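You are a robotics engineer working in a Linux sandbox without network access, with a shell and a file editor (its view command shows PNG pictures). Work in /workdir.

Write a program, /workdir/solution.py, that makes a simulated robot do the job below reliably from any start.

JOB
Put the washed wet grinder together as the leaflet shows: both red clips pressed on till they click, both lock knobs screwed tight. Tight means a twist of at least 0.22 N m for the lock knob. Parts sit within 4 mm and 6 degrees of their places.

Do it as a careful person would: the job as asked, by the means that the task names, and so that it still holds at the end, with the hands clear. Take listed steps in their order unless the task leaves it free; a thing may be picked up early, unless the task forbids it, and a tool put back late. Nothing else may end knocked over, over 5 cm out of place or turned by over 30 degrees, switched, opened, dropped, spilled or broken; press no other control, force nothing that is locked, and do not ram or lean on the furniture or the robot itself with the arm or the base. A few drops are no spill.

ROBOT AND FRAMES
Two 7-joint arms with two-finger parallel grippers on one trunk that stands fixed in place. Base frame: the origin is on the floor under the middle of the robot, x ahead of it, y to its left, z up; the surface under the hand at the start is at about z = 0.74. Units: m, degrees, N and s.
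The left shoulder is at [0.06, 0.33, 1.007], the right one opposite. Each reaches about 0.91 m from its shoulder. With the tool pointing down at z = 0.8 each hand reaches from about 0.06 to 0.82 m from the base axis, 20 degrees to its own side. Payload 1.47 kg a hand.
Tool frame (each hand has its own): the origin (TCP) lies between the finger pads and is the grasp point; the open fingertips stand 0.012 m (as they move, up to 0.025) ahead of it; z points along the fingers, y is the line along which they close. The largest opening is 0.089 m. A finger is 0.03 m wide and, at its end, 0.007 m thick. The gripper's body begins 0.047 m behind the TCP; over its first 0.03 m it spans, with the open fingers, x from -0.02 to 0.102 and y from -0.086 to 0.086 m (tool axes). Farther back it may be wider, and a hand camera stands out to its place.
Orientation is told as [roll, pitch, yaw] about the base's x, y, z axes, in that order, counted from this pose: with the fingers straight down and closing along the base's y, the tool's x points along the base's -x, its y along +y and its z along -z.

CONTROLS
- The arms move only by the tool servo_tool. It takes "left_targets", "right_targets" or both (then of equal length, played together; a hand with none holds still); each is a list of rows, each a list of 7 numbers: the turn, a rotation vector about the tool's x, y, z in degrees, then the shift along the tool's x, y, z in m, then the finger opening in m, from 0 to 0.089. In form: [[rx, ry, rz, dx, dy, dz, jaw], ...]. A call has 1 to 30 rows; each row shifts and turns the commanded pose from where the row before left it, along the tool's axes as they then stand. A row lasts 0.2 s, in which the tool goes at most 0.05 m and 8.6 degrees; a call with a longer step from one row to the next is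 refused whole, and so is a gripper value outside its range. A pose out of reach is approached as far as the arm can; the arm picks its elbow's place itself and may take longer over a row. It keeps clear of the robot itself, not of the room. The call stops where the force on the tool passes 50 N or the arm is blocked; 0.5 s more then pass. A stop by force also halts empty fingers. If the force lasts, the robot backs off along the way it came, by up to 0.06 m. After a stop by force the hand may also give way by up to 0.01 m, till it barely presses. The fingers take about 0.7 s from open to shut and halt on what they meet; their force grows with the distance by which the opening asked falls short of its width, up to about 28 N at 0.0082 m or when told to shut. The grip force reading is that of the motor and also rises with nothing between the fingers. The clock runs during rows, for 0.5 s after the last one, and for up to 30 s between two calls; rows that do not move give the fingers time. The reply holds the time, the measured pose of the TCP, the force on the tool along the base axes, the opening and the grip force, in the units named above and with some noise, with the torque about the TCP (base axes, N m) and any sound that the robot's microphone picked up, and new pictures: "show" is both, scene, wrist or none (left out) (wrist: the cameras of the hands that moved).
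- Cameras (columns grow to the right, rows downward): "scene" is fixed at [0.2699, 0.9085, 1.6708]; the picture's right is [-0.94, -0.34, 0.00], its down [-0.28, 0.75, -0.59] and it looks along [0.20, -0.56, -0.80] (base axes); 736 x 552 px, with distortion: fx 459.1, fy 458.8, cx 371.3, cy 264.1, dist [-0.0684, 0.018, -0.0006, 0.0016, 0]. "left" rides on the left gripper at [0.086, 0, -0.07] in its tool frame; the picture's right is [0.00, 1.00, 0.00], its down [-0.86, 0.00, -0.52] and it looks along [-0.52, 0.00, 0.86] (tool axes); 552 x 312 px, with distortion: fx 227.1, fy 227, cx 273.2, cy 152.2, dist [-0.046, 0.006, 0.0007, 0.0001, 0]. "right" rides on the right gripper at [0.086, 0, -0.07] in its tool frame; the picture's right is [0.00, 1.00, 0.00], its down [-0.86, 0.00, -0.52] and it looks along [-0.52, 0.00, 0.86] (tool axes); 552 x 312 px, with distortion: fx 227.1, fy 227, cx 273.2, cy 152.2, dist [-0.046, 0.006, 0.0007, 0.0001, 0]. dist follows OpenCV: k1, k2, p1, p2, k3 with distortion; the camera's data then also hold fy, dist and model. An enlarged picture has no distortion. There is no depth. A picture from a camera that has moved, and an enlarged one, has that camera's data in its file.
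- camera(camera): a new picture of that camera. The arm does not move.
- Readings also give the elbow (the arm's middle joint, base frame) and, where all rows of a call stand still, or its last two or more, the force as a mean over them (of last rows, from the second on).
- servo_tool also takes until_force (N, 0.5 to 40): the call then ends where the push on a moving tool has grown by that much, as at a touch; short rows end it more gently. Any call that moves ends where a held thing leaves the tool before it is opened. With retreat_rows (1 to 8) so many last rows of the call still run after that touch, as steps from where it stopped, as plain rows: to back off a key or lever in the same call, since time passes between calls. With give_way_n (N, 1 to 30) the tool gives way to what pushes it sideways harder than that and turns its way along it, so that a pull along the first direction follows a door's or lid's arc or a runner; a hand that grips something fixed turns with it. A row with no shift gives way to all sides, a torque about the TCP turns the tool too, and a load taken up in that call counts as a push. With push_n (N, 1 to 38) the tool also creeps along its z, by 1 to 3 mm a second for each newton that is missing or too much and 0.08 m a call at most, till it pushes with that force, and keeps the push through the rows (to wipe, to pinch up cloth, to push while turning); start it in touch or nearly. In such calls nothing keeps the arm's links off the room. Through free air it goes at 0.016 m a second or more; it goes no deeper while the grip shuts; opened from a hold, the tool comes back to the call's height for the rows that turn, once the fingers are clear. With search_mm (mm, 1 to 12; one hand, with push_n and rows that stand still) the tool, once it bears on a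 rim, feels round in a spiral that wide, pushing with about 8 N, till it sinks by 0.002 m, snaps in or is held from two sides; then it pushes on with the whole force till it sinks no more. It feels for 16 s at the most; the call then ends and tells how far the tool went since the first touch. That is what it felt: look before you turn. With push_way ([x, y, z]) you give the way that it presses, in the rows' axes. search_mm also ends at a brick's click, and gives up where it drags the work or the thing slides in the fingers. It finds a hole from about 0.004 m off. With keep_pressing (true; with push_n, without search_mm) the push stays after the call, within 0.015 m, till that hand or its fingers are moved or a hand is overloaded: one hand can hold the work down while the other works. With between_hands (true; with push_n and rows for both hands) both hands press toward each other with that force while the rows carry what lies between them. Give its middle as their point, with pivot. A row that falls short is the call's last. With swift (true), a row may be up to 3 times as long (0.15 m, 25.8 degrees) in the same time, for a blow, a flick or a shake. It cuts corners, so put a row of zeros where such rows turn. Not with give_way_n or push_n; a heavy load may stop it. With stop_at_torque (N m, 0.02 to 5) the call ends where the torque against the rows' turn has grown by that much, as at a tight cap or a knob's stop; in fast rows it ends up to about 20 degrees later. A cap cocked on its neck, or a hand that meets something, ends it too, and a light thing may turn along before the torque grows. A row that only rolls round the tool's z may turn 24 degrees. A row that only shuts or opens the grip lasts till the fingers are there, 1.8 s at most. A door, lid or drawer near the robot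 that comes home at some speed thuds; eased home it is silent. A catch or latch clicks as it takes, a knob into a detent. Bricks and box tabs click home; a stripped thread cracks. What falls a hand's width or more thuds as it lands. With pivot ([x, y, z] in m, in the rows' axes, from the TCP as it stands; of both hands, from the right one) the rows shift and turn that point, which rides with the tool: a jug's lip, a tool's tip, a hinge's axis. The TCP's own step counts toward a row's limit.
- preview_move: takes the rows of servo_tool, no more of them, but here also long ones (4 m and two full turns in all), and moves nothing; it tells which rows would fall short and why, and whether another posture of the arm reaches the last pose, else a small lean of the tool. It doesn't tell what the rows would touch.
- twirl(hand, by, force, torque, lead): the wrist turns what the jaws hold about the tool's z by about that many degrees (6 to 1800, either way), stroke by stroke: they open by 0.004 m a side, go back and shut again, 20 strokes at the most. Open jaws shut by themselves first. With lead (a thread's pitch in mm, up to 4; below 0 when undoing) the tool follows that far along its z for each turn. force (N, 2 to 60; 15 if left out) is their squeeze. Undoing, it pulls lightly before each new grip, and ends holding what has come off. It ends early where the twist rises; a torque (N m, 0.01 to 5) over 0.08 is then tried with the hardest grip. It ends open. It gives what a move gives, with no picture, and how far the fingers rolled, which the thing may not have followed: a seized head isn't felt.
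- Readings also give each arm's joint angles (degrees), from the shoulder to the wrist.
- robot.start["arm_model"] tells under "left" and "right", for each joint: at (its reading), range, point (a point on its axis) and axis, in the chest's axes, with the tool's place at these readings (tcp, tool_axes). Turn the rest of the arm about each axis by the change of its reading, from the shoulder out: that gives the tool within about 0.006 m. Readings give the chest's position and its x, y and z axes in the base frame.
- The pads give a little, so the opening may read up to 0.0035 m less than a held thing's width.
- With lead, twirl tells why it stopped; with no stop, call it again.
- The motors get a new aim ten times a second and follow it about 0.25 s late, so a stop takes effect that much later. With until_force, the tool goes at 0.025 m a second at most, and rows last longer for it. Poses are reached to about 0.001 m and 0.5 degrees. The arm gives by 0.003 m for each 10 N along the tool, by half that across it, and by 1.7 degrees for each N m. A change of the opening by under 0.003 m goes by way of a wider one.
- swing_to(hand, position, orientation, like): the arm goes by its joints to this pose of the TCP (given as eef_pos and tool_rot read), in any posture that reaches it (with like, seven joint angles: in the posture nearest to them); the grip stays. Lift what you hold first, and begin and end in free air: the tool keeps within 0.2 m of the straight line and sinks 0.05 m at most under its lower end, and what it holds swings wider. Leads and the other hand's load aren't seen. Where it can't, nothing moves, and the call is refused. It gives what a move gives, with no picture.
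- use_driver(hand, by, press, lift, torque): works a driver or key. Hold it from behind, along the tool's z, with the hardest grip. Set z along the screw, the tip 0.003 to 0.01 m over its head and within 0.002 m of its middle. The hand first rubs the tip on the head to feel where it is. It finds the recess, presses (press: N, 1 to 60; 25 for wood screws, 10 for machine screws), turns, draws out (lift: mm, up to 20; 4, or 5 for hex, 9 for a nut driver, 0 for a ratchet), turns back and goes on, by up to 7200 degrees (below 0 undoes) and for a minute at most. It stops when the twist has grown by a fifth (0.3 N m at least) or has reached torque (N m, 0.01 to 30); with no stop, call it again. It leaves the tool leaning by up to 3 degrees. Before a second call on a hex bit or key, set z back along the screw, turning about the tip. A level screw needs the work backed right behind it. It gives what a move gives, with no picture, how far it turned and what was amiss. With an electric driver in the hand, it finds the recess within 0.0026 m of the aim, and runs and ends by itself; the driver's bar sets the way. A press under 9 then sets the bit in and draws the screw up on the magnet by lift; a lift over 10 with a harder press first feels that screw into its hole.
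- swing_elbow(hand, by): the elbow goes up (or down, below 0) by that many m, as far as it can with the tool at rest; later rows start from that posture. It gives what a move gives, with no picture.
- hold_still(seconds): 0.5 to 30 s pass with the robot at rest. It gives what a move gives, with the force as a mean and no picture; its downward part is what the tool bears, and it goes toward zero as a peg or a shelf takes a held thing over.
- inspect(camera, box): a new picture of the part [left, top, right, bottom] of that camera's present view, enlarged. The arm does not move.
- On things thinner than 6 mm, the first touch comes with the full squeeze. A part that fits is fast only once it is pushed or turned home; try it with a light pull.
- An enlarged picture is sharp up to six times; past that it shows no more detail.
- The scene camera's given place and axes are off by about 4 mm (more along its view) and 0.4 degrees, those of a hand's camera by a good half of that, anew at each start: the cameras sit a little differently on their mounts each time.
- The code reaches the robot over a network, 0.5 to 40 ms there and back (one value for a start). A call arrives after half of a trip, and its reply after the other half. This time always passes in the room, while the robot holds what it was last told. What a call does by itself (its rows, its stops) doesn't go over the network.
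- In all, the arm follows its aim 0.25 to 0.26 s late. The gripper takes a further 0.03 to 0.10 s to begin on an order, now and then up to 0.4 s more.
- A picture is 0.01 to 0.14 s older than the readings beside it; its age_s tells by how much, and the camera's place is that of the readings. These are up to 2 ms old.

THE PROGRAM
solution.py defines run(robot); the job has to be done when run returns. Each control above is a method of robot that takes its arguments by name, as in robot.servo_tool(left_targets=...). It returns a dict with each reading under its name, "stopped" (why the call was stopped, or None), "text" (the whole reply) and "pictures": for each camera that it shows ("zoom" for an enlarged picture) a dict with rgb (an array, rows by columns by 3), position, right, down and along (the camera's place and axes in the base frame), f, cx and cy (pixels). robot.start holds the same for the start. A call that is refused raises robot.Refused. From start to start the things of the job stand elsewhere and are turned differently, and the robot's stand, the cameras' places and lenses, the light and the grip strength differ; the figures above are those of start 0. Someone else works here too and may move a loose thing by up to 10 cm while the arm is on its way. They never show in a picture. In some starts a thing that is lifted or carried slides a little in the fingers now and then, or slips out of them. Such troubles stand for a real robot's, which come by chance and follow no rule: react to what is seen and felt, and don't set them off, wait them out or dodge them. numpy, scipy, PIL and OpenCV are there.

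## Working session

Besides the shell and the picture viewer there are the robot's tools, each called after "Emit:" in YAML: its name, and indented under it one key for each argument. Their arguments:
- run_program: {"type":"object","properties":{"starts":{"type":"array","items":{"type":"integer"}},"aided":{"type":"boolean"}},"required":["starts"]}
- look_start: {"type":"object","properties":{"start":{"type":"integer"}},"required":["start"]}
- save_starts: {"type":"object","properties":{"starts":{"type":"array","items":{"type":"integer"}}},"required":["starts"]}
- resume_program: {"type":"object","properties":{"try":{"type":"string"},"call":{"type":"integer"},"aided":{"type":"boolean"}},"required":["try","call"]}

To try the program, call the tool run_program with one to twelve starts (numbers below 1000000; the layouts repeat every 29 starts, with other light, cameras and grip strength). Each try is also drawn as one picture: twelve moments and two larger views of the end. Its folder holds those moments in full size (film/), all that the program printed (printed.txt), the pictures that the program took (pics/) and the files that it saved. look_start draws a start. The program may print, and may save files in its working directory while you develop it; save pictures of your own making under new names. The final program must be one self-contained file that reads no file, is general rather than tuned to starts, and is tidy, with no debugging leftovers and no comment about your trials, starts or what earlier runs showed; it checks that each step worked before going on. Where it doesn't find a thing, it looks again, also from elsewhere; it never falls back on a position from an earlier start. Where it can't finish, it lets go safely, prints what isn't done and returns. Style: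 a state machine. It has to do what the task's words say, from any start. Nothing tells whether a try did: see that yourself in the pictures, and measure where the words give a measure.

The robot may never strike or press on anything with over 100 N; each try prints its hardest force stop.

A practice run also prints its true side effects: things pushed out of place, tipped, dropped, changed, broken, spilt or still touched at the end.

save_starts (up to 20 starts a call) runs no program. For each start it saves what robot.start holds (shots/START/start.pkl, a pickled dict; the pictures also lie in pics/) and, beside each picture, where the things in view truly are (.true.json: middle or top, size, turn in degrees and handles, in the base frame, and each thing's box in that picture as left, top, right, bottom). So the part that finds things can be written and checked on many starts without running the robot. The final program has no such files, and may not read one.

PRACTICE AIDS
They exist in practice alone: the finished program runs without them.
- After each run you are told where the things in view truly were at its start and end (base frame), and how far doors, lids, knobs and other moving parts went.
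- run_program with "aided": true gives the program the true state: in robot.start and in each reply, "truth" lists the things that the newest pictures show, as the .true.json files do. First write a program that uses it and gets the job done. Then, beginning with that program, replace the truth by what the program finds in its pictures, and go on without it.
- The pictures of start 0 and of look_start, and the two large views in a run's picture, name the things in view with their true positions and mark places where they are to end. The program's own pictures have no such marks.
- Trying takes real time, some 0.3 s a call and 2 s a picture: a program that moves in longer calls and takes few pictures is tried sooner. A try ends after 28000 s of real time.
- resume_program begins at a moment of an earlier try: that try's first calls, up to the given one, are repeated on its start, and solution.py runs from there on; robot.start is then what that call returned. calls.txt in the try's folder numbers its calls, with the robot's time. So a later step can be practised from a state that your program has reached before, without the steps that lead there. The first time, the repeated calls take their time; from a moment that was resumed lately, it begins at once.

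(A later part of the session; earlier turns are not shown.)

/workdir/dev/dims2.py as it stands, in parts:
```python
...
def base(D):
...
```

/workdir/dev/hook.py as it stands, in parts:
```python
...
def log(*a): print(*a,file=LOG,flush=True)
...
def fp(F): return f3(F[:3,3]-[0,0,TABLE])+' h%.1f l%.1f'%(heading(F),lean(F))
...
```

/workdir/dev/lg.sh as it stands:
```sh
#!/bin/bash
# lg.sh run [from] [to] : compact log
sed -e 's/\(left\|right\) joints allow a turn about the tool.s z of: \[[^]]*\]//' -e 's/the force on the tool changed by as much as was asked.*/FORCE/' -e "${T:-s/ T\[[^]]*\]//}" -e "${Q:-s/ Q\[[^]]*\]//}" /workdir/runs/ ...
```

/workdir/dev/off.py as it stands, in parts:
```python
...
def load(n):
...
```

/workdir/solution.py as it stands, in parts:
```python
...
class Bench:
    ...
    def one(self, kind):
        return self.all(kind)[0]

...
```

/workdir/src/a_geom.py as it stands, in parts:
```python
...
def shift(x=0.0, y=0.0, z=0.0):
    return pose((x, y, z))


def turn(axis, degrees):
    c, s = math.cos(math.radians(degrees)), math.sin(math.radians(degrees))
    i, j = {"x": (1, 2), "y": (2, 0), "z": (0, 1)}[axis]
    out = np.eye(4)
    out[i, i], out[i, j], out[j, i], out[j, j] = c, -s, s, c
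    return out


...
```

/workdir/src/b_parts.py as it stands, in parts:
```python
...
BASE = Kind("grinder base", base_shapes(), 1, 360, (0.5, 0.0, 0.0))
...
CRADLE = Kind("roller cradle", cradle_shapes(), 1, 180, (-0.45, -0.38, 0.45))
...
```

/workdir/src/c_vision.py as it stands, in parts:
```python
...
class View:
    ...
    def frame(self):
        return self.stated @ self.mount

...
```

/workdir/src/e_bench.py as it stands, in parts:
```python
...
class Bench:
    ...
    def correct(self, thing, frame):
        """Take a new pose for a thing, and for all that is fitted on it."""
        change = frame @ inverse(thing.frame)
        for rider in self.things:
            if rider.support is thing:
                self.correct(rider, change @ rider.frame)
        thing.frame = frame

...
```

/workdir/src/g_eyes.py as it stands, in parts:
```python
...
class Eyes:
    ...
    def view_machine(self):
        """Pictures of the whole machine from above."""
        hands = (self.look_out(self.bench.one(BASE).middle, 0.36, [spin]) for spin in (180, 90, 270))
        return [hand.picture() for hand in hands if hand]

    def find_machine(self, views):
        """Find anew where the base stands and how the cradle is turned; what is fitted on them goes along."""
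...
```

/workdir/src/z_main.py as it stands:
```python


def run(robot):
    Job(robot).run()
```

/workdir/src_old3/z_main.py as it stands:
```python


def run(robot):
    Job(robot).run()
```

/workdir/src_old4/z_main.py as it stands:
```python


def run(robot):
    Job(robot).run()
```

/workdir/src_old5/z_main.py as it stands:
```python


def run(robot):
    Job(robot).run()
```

```bash
cd /workdir; cat dev/build.py; sed -n 120,200p dev/hook.py; cat dev/tumble.py; python3 - <<'E'
import pickle
ST,V=pickle.load(open('/workdir/runs/025_start39/z.pkl','rb'))
print([(i,S['n'],S['state']) for i,S in enumerate(ST['list']) if S['state']=='choose'])
E
```

```text
"""build.py [--aided] [--resume RUN IDX] [--stop EXPR] [--extra FILE]"""
import sys,glob,pickle,base64,zlib,os
a=sys.argv[1:]
src=''.join(open(f).read() for f in sorted(glob.glob('/workdir/src/[a-y]_*.py')))
if '--final' in a:
    open('/workdir/solution.py','w').write(src+open('/workdir/src/z_main.py').read());sys.exit()
lay={}
if '--aided' in a:
    if not os.path.exists('/workdir/dev/layouts.pkl'):
        exec(open('/workdir/dev/off.py').read())
        pickle.dump({n:[(t.kind.name,t.frame.round(4).tolist()) for t in load(n)[1]] for n in range(15)},open('/workdir/dev/layouts.pkl','wb'))
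    lay=pickle.load(open('/workdir/dev/layouts.pkl','rb'))
res=''
if '--resume' in a:
    run,idx=a[a.index('--resume')+1:][:2]
    ST,V=pickle.load(open(glob.glob(f'/workdir/runs/{run}/z.pkl')[0],'rb'));S=ST['list'][int(idx)]
    res=base64.b64encode(zlib.compress(pickle.dumps((ST['start'],S)))).decode();print('resume at call',S['n'],S['state'])
stop='lambda job,name:'+a[a.index('--stop')+1] if '--stop' in a else 'None'
extra=open(a[a.index('--extra')+1]).read() if '--extra' in a else ''
open('/workdir/solution.py','w').write(src+open('/workdir/dev/hook.py').read()+f'\nLAYOUTS={lay!r}\nRESUME={res!r}\nSTOP={stop}\n'+extra)
        def inner():
            try: return state()
            except Setback as e: log('!! SETBACK',e);raise
            except Exception: log('!! ERROR',traceback.format_exc());raise
        inner.__name__=state.__name__;return inner
    try:
        while state:
            name=state.__name__;STATES.setdefault('list',[]).append(snapshot(job,state))
            if STOP and STOP(job,name): break
            t0=time.process_time();log(f'== {name} #{len(STATES["list"])-1} n{N[0]} real {time.time()-t00:.0f} cpu {t0:.0f}')
            state=aided_survey(job) if name=='survey' and LAYOUTS else job.attempt(logged(state))
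            mv=job.move
            if name=='choose' and mv: log(f" PLAN {time.process_time()-t0:.0f}s {mv.thing.kind.name} {mv.hand.side} cost {mv.cost:.1f} pitch {180-lean(mv.origin@mv.grip.frame):.0f} {'RELAY' if job.seat is None else ''} from {fp(mv.thing.frame)} to {fp(mv.target)}")
            if name in('insert','ease','click','screw') and mv and mv.hand.load: log(f" shortfall {job.shortfall*1000:.1f}")
            if name=='release': log(f" left at {fp(mv.thing.frame)} off {fd(inverse(mv.target)@mv.thing.frame)}")
            if name=='search': log(things_log(job.bench))
    except Exception:
        log(traceback.format_exc());print(traceback.format_exc()[-600:])
    print('open seats',len(job.open_seats),'calls',N[0],'real',round(time.time()-t00),'cpu',round(time.process_time()))
    pickle.dump((STATES,VIEWS),open('z.pkl','wb'))

TUMBLE={2:[CLIP,WIPER,KNOB,BUSH,CLIP],3:[WIPER,CLIP,STONE,KNOB,WIPER],4:[KNOB,CLIP,WIPER,COUPLER,CLIP],5:[BUSH,WIPER,CLIP,KNOB,WIPER],
        7:[STONE,WIPER,KNOB,CLIP,BUSH],8:[CLIP,KNOB,WIPER,CLIP,COUPLER],13:[WIPER,WIPER,CLIP,STONE,KNOB]}
TODO=[];_Job=Job
class TestJob(_Job):
    dropped=False;tumble=False
    @property
    def open_seats(self): return [s for s in SEATS if TODO and s.kind is TODO[0]][:1]
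    def way_to_seat(self,loose):
        if self.dropped:
            log('UPRIGHT',TODO[0].name,[vs_truth(t) for t in loose]);print('upright',TODO.pop(0).name,N[0]);self.dropped=False;self.effort=0;self.planner.failed=[]
            if not TODO: return None
            loose=self.bench.loose(TODO[0])
        self.tumble=True;best=None
        for t in loose:
            for spot in self.planner.free_spots(t)[:3]:
                T=[raised(f,0.02+0.012*(len(TODO)%3)) for f in turned(t.kind,spot,range(0,360,45),t.kind.resting(-65,0))+turned(t.kind,spot,range(0,360,45),t.kind.resting(65,0))+turned(t.kind,spot,range(0,360,45),t.kind.resting(65,90))+turned(t.kind,spot,range(0,360,45),t.kind.resting(-65,90))]
                best=cheapest([best,self.planner.best_move(self.planner.movers,t,[g for g in upright_grips(t.kind) if g.cost<1.7][::1 if t.kind.period>90 else 5],T,0.04)])
                if best: break
        return best
    def insert(self):
        if not self.tumble: return _Job.insert(self)
        hand=self.move.hand;hand.go([self.landing],0.01,until_force=7);hand.set_jaw(self.move.grip.width+0.02)
        self.tumble=False;self.dropped=True;self.move.grip=Grip(self.move.grip.frame,0.2,self.move.grip.depth,0);self.planner.failed=[]
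        raise Setback('dropped')
_run=run
def run(robot):
    global Job,LAYOUTS
    class J:
        class rig: pass
    J.rig.robot=robot
    k=min(LAYOUTS,key=lambda k:layout_gap(J,k))
    if k in TUMBLE: Job=TestJob;TODO[:]=TUMBLE[k]
    else: LAYOUTS={}
    _run(robot)
[(2, 108, 'choose'), (12, 144, 'choose'), (23, 189, 'choose'), (33, 226, 'choose'), (43, 262, 'choose'), (53, 296, 'choose'), (63, 333, 'choose'), (80, 387, 'choose'), (125, 534, 'choose'), (133, 562, 'choose'), (150, 615, 'choose'), (162, 654, 'choose'), (172, 691, 'choose'), (182, 725, 'choose'), (192, 759, 'choose'), (204, 800, 'choose'), (215, 837, 'choose'), (223, 863, 'choose'), (234, 903, 'choose')]
```

```bash
cd /workdir; cat > /tmp/x.py <<'E'

_restore=restore
def restore(job,S):
    st=_restore(job,S);b=job.bench;base=b.one(BASE);cr=b.one(CRADLE)
    log('TRUE',fp(base.frame),fp(cr.frame))
    t0=job.eyes.view_machine();job.eyes.find_machine(t0);log('SAME',fp(base.frame),fp(cr.frame))
    b.correct(base,shift(0.03,-0.02)@base.frame@turn('z',6));b.correct(cr,cr.frame@turn('z',25));base.upset=True
    return st
E
python3 dev/build.py --resume 025_start39 63 --stop "len(job.open_seats)<=6" --extra /tmp/x.py; cat /tmp/plan.out | cut -c1-250 | tail -8
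```

```text
resume at call 333 choose
0 54 s: coupler l 1.8 | drum l 0.7 | bush l 5.0 | cradle l 0.2 | stone r 4.0 | stone RELAY r 5.1 | stone l 2.5 | clip l 3.9 p12 | clip RELAY r 8.1 p12 | clip l 3.0 p12 | wiper l 1.5 | wiper l 2.8 | lid l 0.3 | arm r 1.5 | knob l 0.6 | knob r 2.5
1 60 s: coupler r 3.3 | drum l 0.5 | bush r 5.9 p12 | cradle l 0.0 | stone l 2.6 | stone RELAY r 5.1 | stone l 2.5 | clip r 7.8 p24 | clip RELAY l 8.5 p24 | clip r 3.7 | wiper l 1.6 | wiper l 1.6 | lid l 0.3 | arm r 1.6 | knob r 2.3 | knob RELAY l 5.
2 58 s: coupler l 3.5 | drum l 0.7 | bush l 3.6 | cradle l 0.8 p12 | stone r 4.0 | stone RELAY l 6.9 p12 | stone l 2.5 | clip l 2.0 | clip l 5.2 p24 | wiper l 1.6 | wiper RELAY l 4.3 | wiper l 1.8 | lid l 0.3 | arm r 1.8 | knob r 2.1 | knob r 2.1
3 60 s: coupler l 1.9 | drum l 0.6 | bush l 3.6 | cradle l 0.0 | stone RELAY r 5.0 | stone l 2.5 | stone RELAY r 5.4 | stone l 2.7 | clip l 2.0 | clip RELAY r 5.2 | clip l 2.0 | wiper l 1.6 | wiper l 1.7 | lid l 0.3 | arm r 3.2 p24 | knob r 2.1 | kno
4 59 s: coupler l 3.4 | drum l 0.5 | bush l 8.3 p24 | cradle l 0.8 p12 | stone l 3.5 | stone r 4.3 | clip l 2.0 | clip l 3.0 | wiper l 1.6 | wiper l 1.7 | lid l 0.3 | arm r 1.8 | knob l 1.7 | knob r 2.1
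5 55 s: coupler r 3.2 | drum l 0.6 | bush l 5.1 | cradle l 0.1 | stone r 4.3 | stone RELAY r 7.0 p12 | stone l 2.5 | clip l 4.5 p24 | clip RELAY r 6.5 | clip l 2.9 p12 | wiper l 1.5 | wiper l 2.5 | lid l 0.3 | arm r 1.6 | knob r 2.2 | knob r 2.2
```

Emit:
resume_program:
  try: "025_start39"
  call: 333
  aided: false

```text
start 39: the program ran to its end; ended at 2244 s after 1288 calls; force stops 0; side effects: none; picture: runs/026_start39/film.png
truly, at the start (base frame, m): black coupler middle [0.261, 0.284, 0.748], turned 174.0 degrees; grinder drum middle [0.34, 0.51, 0.795], turned -90.0 degrees; white bush middle [0.268, 0.367, 0.746], turned -94.0 degrees; roller cradle middle [0.287, -0.126, 0.799], turned -83.0 degrees; roller stone middle [0.439, -0.382, 0.768], turned -80.0 degrees; green wiper middle [0.279, 0.708, 0.762], turned -150.0 degrees; roller stone middle [0.418, -0.172, 0.768], turned -81.0 degrees; green wiper middle [0.544, 0.765, 0.762], turned -90.0 degrees; drum lid middle [0.585, 0.528, 0.752], turned -93.0 degrees; lock arm middle [0.59, -0.239, 0.746], turned -174.0 degrees; red clip middle [0.309, 0.148, 0.749], turned 10.0 degrees; red clip middle [0.288, 0.042, 0.749], turned 71.0 degrees; lock knob middle [0.288, -0.288, 0.751], turned 163.0 degrees; lock knob middle [0.466, -0.061, 0.751], turned 141.0 degrees; grinder base middle [0.45, 0.184, 0.864], turned -90.0 degrees
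truly, at the end (base frame, m): grinder drum middle [0.45, 0.23, 0.882], turned -93.0 degrees; white bush middle [0.457, 0.257, 0.864], turned -55.0 degrees; roller cradle middle [0.451, 0.225, 0.925], turned -101.0 degrees; roller stone middle [0.439, -0.382, 0.768], turned -80.0 degrees; green wiper middle [0.279, 0.708, 0.762], turned -150.0 degrees; roller stone middle [0.413, -0.172, 0.768], turned -81.0 degrees; green wiper middle [0.544, 0.765, 0.762], turned -90.0 degrees; drum lid middle [0.585, 0.528, 0.752], turned -93.0 degrees; lock arm middle [0.59, -0.239, 0.746], turned -174.0 degrees; red clip middle [0.466, 0.303, 0.936], turned 80.0 degrees; red clip middle [0.435, 0.147, 0.922], turned 77.0 degrees; lock knob middle [0.288, -0.288, 0.751], turned 163.0 degrees; lock knob middle [0.466, -0.061, 0.751], turned 141.0 degrees
retry: the red clip doesn't go on
retry: the red clip doesn't go on
retry: the red clip doesn't go on
retry: the red clip doesn't go on
retry: the red clip doesn't go on
retry: the red clip doesn't go on
retry: the red clip doesn't go on
retry: the red clip doesn't go on
Not done: red clip, green wiper, green wiper, drum lid, lock arm, lock knob, lock knob
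open seats 7 calls 1621 real 2850 cpu 205
```

```bash
cd /workdir; grep -nE "TRUE|SAME|find_again|== review" runs/026_start39/log.txt | cut -c1-200 | head -30; head -5 runs/026_start39/calls.txt | cut -c1-200; sed -n 330,336p runs/026_start39/calls.txt | cut -c1-200; head -12 runs/026_start39/log.txt | cut -c1-220
```

```text
1:TRUE [449.3 229.4 0.2] h-90.0 l0.0 [447.8 228.5 121.1] h90.4 l0.1
19: find_again 0.4s [0.49 0.44 0.44 0.49 0.44 0.45] grinder base [449.3 229.4 0.2] h-90.0 l0.0 views 3
20: find_again 4.0s [0.5  0.41 0.43 0.34 0.32 0.39] roller cradle [447.8 228.5 121.1] h90.4 l0.1 views 3
21:SAME [449.3 229.4 0.2] h-90.0 l0.0 [447.8 228.5 121.1] h90.4 l0.1
23:== review #1 n353 real 0 cpu 9
33: find_again 0.3s [ 0.52  0.44  0.42  0.03 -0.03  0.02] grinder base [449.4 229.1 -0.0] h-90.0 l0.0 views 3
34: find_again 3.4s [0.44 0.39 0.45 0.01 0.02 0.07] roller cradle [448.9 229.3 120.9] h88.6 l0.1 views 3
270:== review #59 n545 real 388 cpu 33
286: find_again 0.4s [0.52 0.42 0.45 0.52 0.43 0.44] grinder base [449.4 229.1 -0.0] h-90.0 l0.0 views 3
287: find_again 4.2s [0.43 0.45 0.36 0.25 0.33 0.29] roller cradle [449.5 232.6 120.1] h83.0 l2.4 views 3
500:== review #114 n722 real 759 cpu 61
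515: find_again 0.3s [0.53 0.43 0.45 0.52 0.43 0.44] grinder base [449.4 229.1 -0.0] h-90.0 l0.0 views 3
516: find_again 3.2s [0.44 0.43 0.38 0.44 0.42 0.39] roller cradle [449.1 232.0 120.7] h81.4 l2.2 views 3
696:== review #161 n875 real 1042 cpu 78
707: find_again 0.4s [0.53 0.43 0.44 0.53 0.43 0.43] grinder base [449.4 229.1 -0.0] h-90.0 l0.0 views 3
708: find_again 5.0s [0.42 0.4  0.39 0.4  0.38 0.41] roller cradle [449.5 231.1 120.1] h79.2 l1.7 views 3
890:== review #208 n1026 real 1339 cpu 99
902: find_again 0.5s [0.52 0.42 0.44 0.52 0.43 0.43] grinder base [449.4 229.1 -0.0] h-90.0 l0.0 views 3
903: find_again 4.6s [0.41 0.43 0.37 0.4  0.4  0.38] roller cradle [449.7 231.8 120.4] h78.6 l1.6 views 3
1081:== review #255 n1174 real 1624 cpu 118
1093: find_again 0.4s [0.52 0.43 0.43 0.52 0.43 0.43] grinder base [449.4 229.1 -0.0] h-90.0 l0.0 views 3
1094: find_again 4.1s [0.42 0.47 0.43 0.39 0.45 0.42] roller cradle [449.8 232.5 120.6] h76.1 l2.2 views 3
1274:== review #302 n1324 real 1972 cpu 144
1284: find_again 0.3s [0.52 0.43 0.43 0.52 0.43 0.43] grinder base [449.4 229.1 -0.0] h-90.0 l0.0 views 3
1285: find_again 3.9s [0.43 0.45 0.37 0.4  0.43 0.41] roller cradle [449.6 231.3 120.3] h78.0 l1.9 views 3
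1467:== review #349 n1474 real 2421 cpu 170
1480: find_again 0.6s [0.51 0.43 0.44 0.51 0.43 0.43] grinder base [449.4 229.1 -0.0] h-90.0 l0.0 views 3
1481: find_again 6.0s [0.41 0.44 0.41 0.39 0.42 0.4 ] roller cradle [449.9 231.9 120.3] h77.5 l1.7 views 3
1 2.0 s swing_elbow
2 7.5 s servo_tool
3 12.7 s servo_tool
4 13.7 s swing_elbow
5 14.4 s servo_tool
330 739.7 s servo_tool
331 741.3 s servo_tool
332 742.9 s servo_tool
333 743.8 s inspect
334 744.9 s servo_tool
335 746.3 s servo_tool
336 750.2 s swing_to
TRUE [449.3 229.4 0.2] h-90.0 l0.0 [447.8 228.5 121.1] h90.4 l0.1
  334 t745 servo r n16  p[448.3 184.3 326.2] F[-0.4 1.1 -0.4] T[-2.0 2.0 3.0] w64.1 g0 Q[-120.6 -53.3 148.5 22.4 26.0 107.7 -42.7] right hand out of reach, approached as far as the arm can: row 1 (row 1: the arm is stret
  335 t746 servo r n4  p[447.7 186.2 369.8] F[0.7 0.2 0.4] T[2.0 1.0 -7.0] w64.1 g0 Q[-108.2 -40.4 137.6 44.5 27.7 94.9 -47.4] 
  336 t750 swing r n0 {'position': [0.33749939178079075, 0.0372983767800853, 1.1086810849052524], 'like': [52.94379156972506, -3.017189935925171, 1.5940903424568053e-06, 96.84752864888864, 0.00596219316977533, 86.1619008
  337 t753 servo r n11  p[359.6 -343.6 397.4] F[0.1 -0.5 0.4] T[-2.0 -3.0 4.0] w64.1 g0 Q[25.9 -34.7 -18.3 118.0 -10.2 95.4 2.8] 
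  338 t754 swing r n0 {'by': 0.15} p[359.9 -342.9 397.2] F[-0.6 0.3 0.1] T[0.0 0.0 -3.0] w64.1 g0 Q[12.1 -32.7 -9.6 118.3 -5.2 94.4 -3.3] right hand out of reach, approached as far as the arm can: row 1
  339 t755 servo r n1  p[329.7 -379.1 399.0] F[-0.5 0.7 -1.0] T[-6.0 -2.0 1.0] w64.1 g0 Q[8.5 -38.6 -11.2 121.4 -7.1 96.1 -0.9] 
  340 t758 servo l n9  p[422.6 253.8 383.1] F[0.6 0.7 -0.4] T[-3.0 -3.0 0.0] w64.4 g0 Q[-11.9 -42.8 14.7 135.1 19.3 62.2 -22.3] 
  341 t758 swing l n0 {'by': 0.15} p[422.8 254.3 383.5] F[-0.1 -0.3 0.2] T[-2.0 -1.0 -2.0] w64.4 g0 Q[1.2 -41.2 5.9 135.5 10.1 60.2 -14.6] left hand out of reach, approached as far as the arm can: row 1
  342 t760 servo l n4  p[417.3 194.4 379.8] F[-0.4 -0.3 0.0] T[0.0 -2.0 -3.0] w64.4 g0 Q[4.7 -43.6 11.3 139.5 13.5 53.0 -10.8] 
  343 t761 servo l n1  p[417.6 194.3 379.6] F[0.8 1.4 -0.4] T[0.0 0.0 1.0] w64.4 g0 Q[4.7 -43.5 11.3 139.5 13.6 52.9 -10.8] 
  344 t762 servo l n1  p[417.5 194.3 379.6] F[0.1 0.4 0.4] T[0.0 -3.0 -3.0] w89.0 g0 Q[4.7 -43.5 11.4 139.5 13.6 52.9 -10.8] 
```

View /workdir/runs/026_start39/film.png

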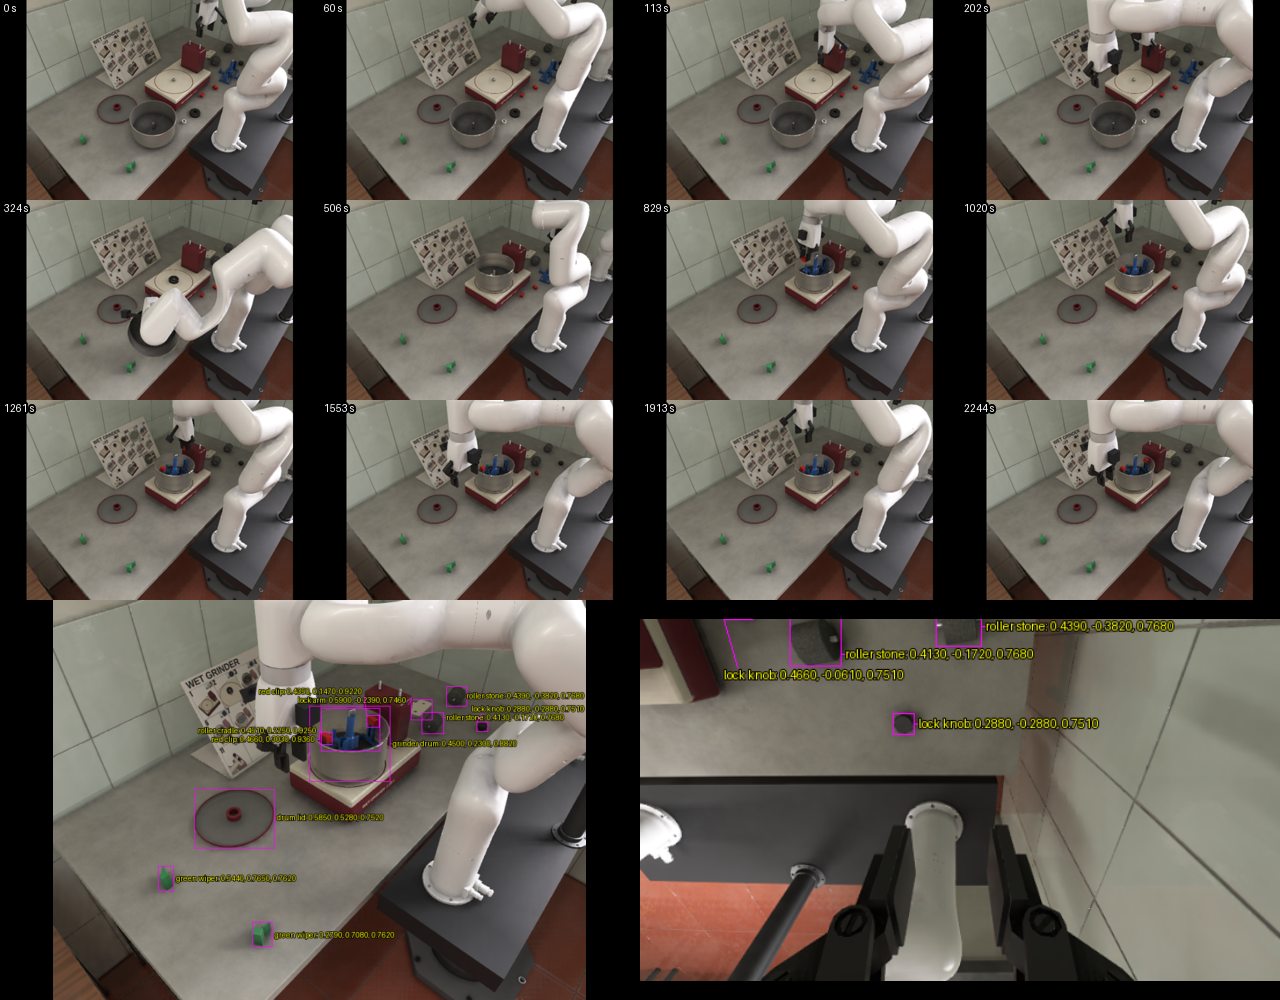

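```bash
cd /workdir; n=$(wc -l < runs/026_start39/log.txt); Q="s/xxx//" W=230 dev/lg.sh 026_start39 $((n-32)) $n; grep -E "PLAN|SETBACK" runs/026_start39/log.txt | cut -c1-150 | tail -12; cat /tmp/plan.out | cut -c1-300 | tail -4
```

```text
== carry #384 n1596 real 2783 cpu 203
  1597 t2219 servo l n4  p[434.4 153.6 278.1] F[0.1 0.1 0.1] w27.3 g28 Q[13.9 -9.0 16.0 117.6 -8.7 75.8 107.3] 
  1598 t2220 servo l n1  p[434.2 153.5 277.7] F[0.3 -0.3 0.0] w27.3 g28 Q[13.9 -9.0 16.0 117.7 -8.7 75.8 107.3] 
 measure_slide 0.2s [0.81 0.8  0.8 ] slide [0.0 0.0 0.0][-0.0 -0.0 0.0] at [433.3 154.2 246.6] h75.7 l2.3 
  1600 t2221 servo l n1  p[434.4 153.8 277.9] F[-0.1 -0.5 0.5] w27.3 g28 Q[13.9 -9.0 16.0 117.7 -8.7 75.8 107.3] 
  1603 t2223 servo l n9 {'until_force': 7} p[432.9 153.5 233.4] F[-0.1 -0.5 0.1] w27.3 g28 Q[13.8 -7.6 16.3 123.5 -9.4 68.7 109.0] 
== align #385 n1603 real 2800 cpu 204
  1604 t2224 servo l n1  p[433.0 153.5 233.8] F[-0.2 0.2 0.2] w27.3 g28 Q[13.8 -7.6 16.3 123.5 -9.4 68.7 109.0] 
 measure_slide 0.2s [0.81 0.8  0.8 ] slide [0.0 0.0 0.0][-0.0 0.0 0.0] at [431.9 153.4 202.5] h75.6 l2.3 
  1606 t2225 servo l n1  p[432.9 153.1 233.8] F[-0.1 0.8 0.7] w27.3 g28 Q[13.8 -7.6 16.3 123.5 -9.4 68.7 109.0] 
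 measure_support 0.9s [0.44 0.69 0.46 0.76] [449.7 232.1 120.5] h76.3 l2.2 
== insert #386 n1608 real 2808 cpu 205
  1609 t2227 servo l n2 {'until_force': 7} p[432.3 152.5 225.9] F[0.4 0.2 0.5] w27.3 g27 Q[13.9 -7.2 16.5 124.5 -9.8 67.6 110.3] 
  1610 t2228 servo l n2 {'until_force': 7} p[432.7 151.4 220.0] F[0.2 -0.8 0.4] w26.9 g28 Q[13.9 -6.7 16.7 125.0 -10.1 66.6 110.8] 
  1611 t2228 servo l n1 {'until_force': 7} p[432.6 151.1 217.3] F[-0.5 0.1 0.5] w26.9 g28 Q[13.9 -6.6 16.8 125.3 -10.2 66.1 110.9] 
  1612 t2230 servo l n14 {'until_force': 6} p[432.5 150.0 209.0] F[0.6 0.2 4.4] w26.9 g28 Q[13.9 -6.3 16.8 126.4 -10.3 64.4 111.2] stopped in row 7 (left hand): FORCE
  1613 t2231 servo l n1  p[432.2 150.0 209.3] F[0.8 0.0 2.7] w26.9 g28 Q[13.9 -6.4 16.8 126.5 -10.2 64.4 111.2] 
 shortfall 6.6
== settle #387 n1613 real 2823 cpu 205
== click #388 n1613 real 2823 cpu 205
  1614 t2233 servo l n8 {'until_force': 9} p[432.2 148.7 205.9] F[-0.2 -2.6 8.1] w26.9 g28 Q[13.9 -6.2 16.8 126.9 -10.2 63.5 111.2] 
 shortfall 3.2
== retry #389 n1614 real 2829 cpu 205
!! SETBACK the red clip doesn't go on
== give_up #390 n1614 real 2829 cpu 205
  1615 t2235 servo l n30 {'until_force': 6} p[432.9 145.8 204.4] F[0.2 1.0 4.1] w26.9 g28 Q[14.0 -6.0 17.0 127.0 -10.0 62.9 111.5] stopped in row 3 (left hand): FORCE
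  1616 t2236 servo l n1  p[433.0 146.8 204.5] F[0.6 1.4 1.2] w34.2 g0 Q[14.0 -6.0 16.9 127.0 -10.1 63.0 111.7] 
  1617 t2238 servo l n5 {'until_force': 10} p[432.6 146.8 226.1] F[1.0 0.4 -0.8] w34.2 g0 Q[14.0 -7.4 16.9 124.7 -9.4 66.6 110.6] 
  1618 t2239 servo l n4  p[433.1 146.6 257.4] F[0.9 0.4 -0.3] w34.2 g0 Q[13.9 -8.7 16.8 120.8 -8.8 71.6 109.4] 
== finish #391 n1618 real 2843 cpu 205
  1619 t2242 servo l n10  p[397.0 469.3 344.4] F[0.0 0.3 0.5] w34.2 g0 Q[5.1 -26.3 -21.3 121.5 -9.9 80.6 7.0] 
  1620 t2243 swing l n0 {'by': 0.15} p[397.7 468.5 344.5] F[-0.4 -0.4 0.4] w34.2 g0 Q[-15.4 -24.2 -5.4 121.7 -2.5 79.7 0.1] left hand out of reach, approached as far as the arm can: row 1
  1621 t2244 servo l n5  p[331.6 547.7 359.0] F[0.2 0.5 0.2] w34.2 g0 Q[-15.7 -26.5 -17.4 119.3 -7.6 85.8 -31.1] 
 PLAN 1s red clip left cost 5.0 pitch 12  from [356.5 -86.1 0.0] h47.3 l0.0 to [438.5 152.2 171.7] h-98.6 l2.2
!! SETBACK the red clip doesn't go on
 PLAN 1s red clip right cost 6.5 pitch 0  from [354.8 -86.0 0.0] h47.9 l0.0 to [436.2 153.1 173.3] h79.2 l1.7
!! SETBACK the red clip doesn't go on
 PLAN 1s red clip left cost 6.8 pitch 12  from [354.2 -86.3 0.0] h48.0 l0.0 to [435.5 154.1 173.8] h78.6 l1.6
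!! SETBACK the red clip doesn't go on
 PLAN 8s red clip left cost 9.0 pitch 12  from [353.9 -84.8 0.0] h48.2 l0.0 to [431.7 153.8 171.3] h-103.9 l2.2
!! SETBACK the red clip doesn't go on
 PLAN 7s red clip right cost 9.8 pitch 0  from [353.5 -84.0 0.0] h49.4 l0.0 to [434.5 152.7 172.1] h78.0 l1.9
!! SETBACK the red clip doesn't go on
 PLAN 14s red clip left cost 10.8 pitch 12  from [353.4 -86.2 0.0] h49.3 l0.0 to [434.3 154.4 173.6] h77.5 l1.7
!! SETBACK the red clip doesn't go on
5 55 s: coupler r 3.2 | drum l 0.6 | bush l 5.1 | cradle l 0.1 | stone r 4.3 | stone RELAY r 7.0 p12 | stone l 2.5 | clip l 4.5 p24 | clip RELAY r 6.5 | clip l 2.9 p12 | wiper l 1.5 | wiper l 2.5 | lid l 0.3 | arm r 1.6 | knob r 2.2 | knob r 2.2
6 49 s: coupler l 2.3 | drum l 0.7 | bush l 5.6 p12 | cradle l 0.0 | stone RELAY r 5.0 | stone l 2.5 | stone RELAY r 5.2 | stone l 2.7 | clip l 2.1 | clip l 2.5 | wiper l 1.6 | wiper l 2.7 | lid l 1.7 p12 | arm r 2.4 p12 | knob r 2.2 | knob r 4.4
7 61 s: coupler RELAY r 12.9 p44 | coupler l 2.5 | drum l 0.4 | bush l 8.1 p24 | cradle l 0.0 | stone r 5.8 | stone RELAY r 5.4 | stone l 2.6 | clip r 3.8 | clip l 6.5 p24 | wiper l 1.6 | wiper RELAY l 7.8 | wiper l 5.1 p12 | lid l 0.3 | arm l 0.0 | knob l 0.7 | knob r 2.2
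8 65 s: coupler l 1.8 | drum l 0.5 | bush l 4.6 | cradle l 0.0 | stone RELAY r 5.1 | stone l 2.6 | stone RELAY r 9.4 p49 | stone l 2.7 | clip l 2.7 | clip RELAY r 5.4 | clip l 2.0 | wiper l 1.6 | wiper l 4.3 p12 | lid l 1.1 p12 | arm r 4.4 p34 | knob RELAY r 3.1 | knob l 0.6 | knob RELAY r 3.1 | kno
```

```bash
cd /workdir; pkill -f plan_test; cp -r src src_old6; python3 dev/build.py --stop "N[0]>1900"; python3 -c "import ast;ast.parse(open('solution.py').read())"; tail -3 solution.py
```

```text
LAYOUTS={}
RESUME=''
STOP=lambda job,name:N[0]>1900
```

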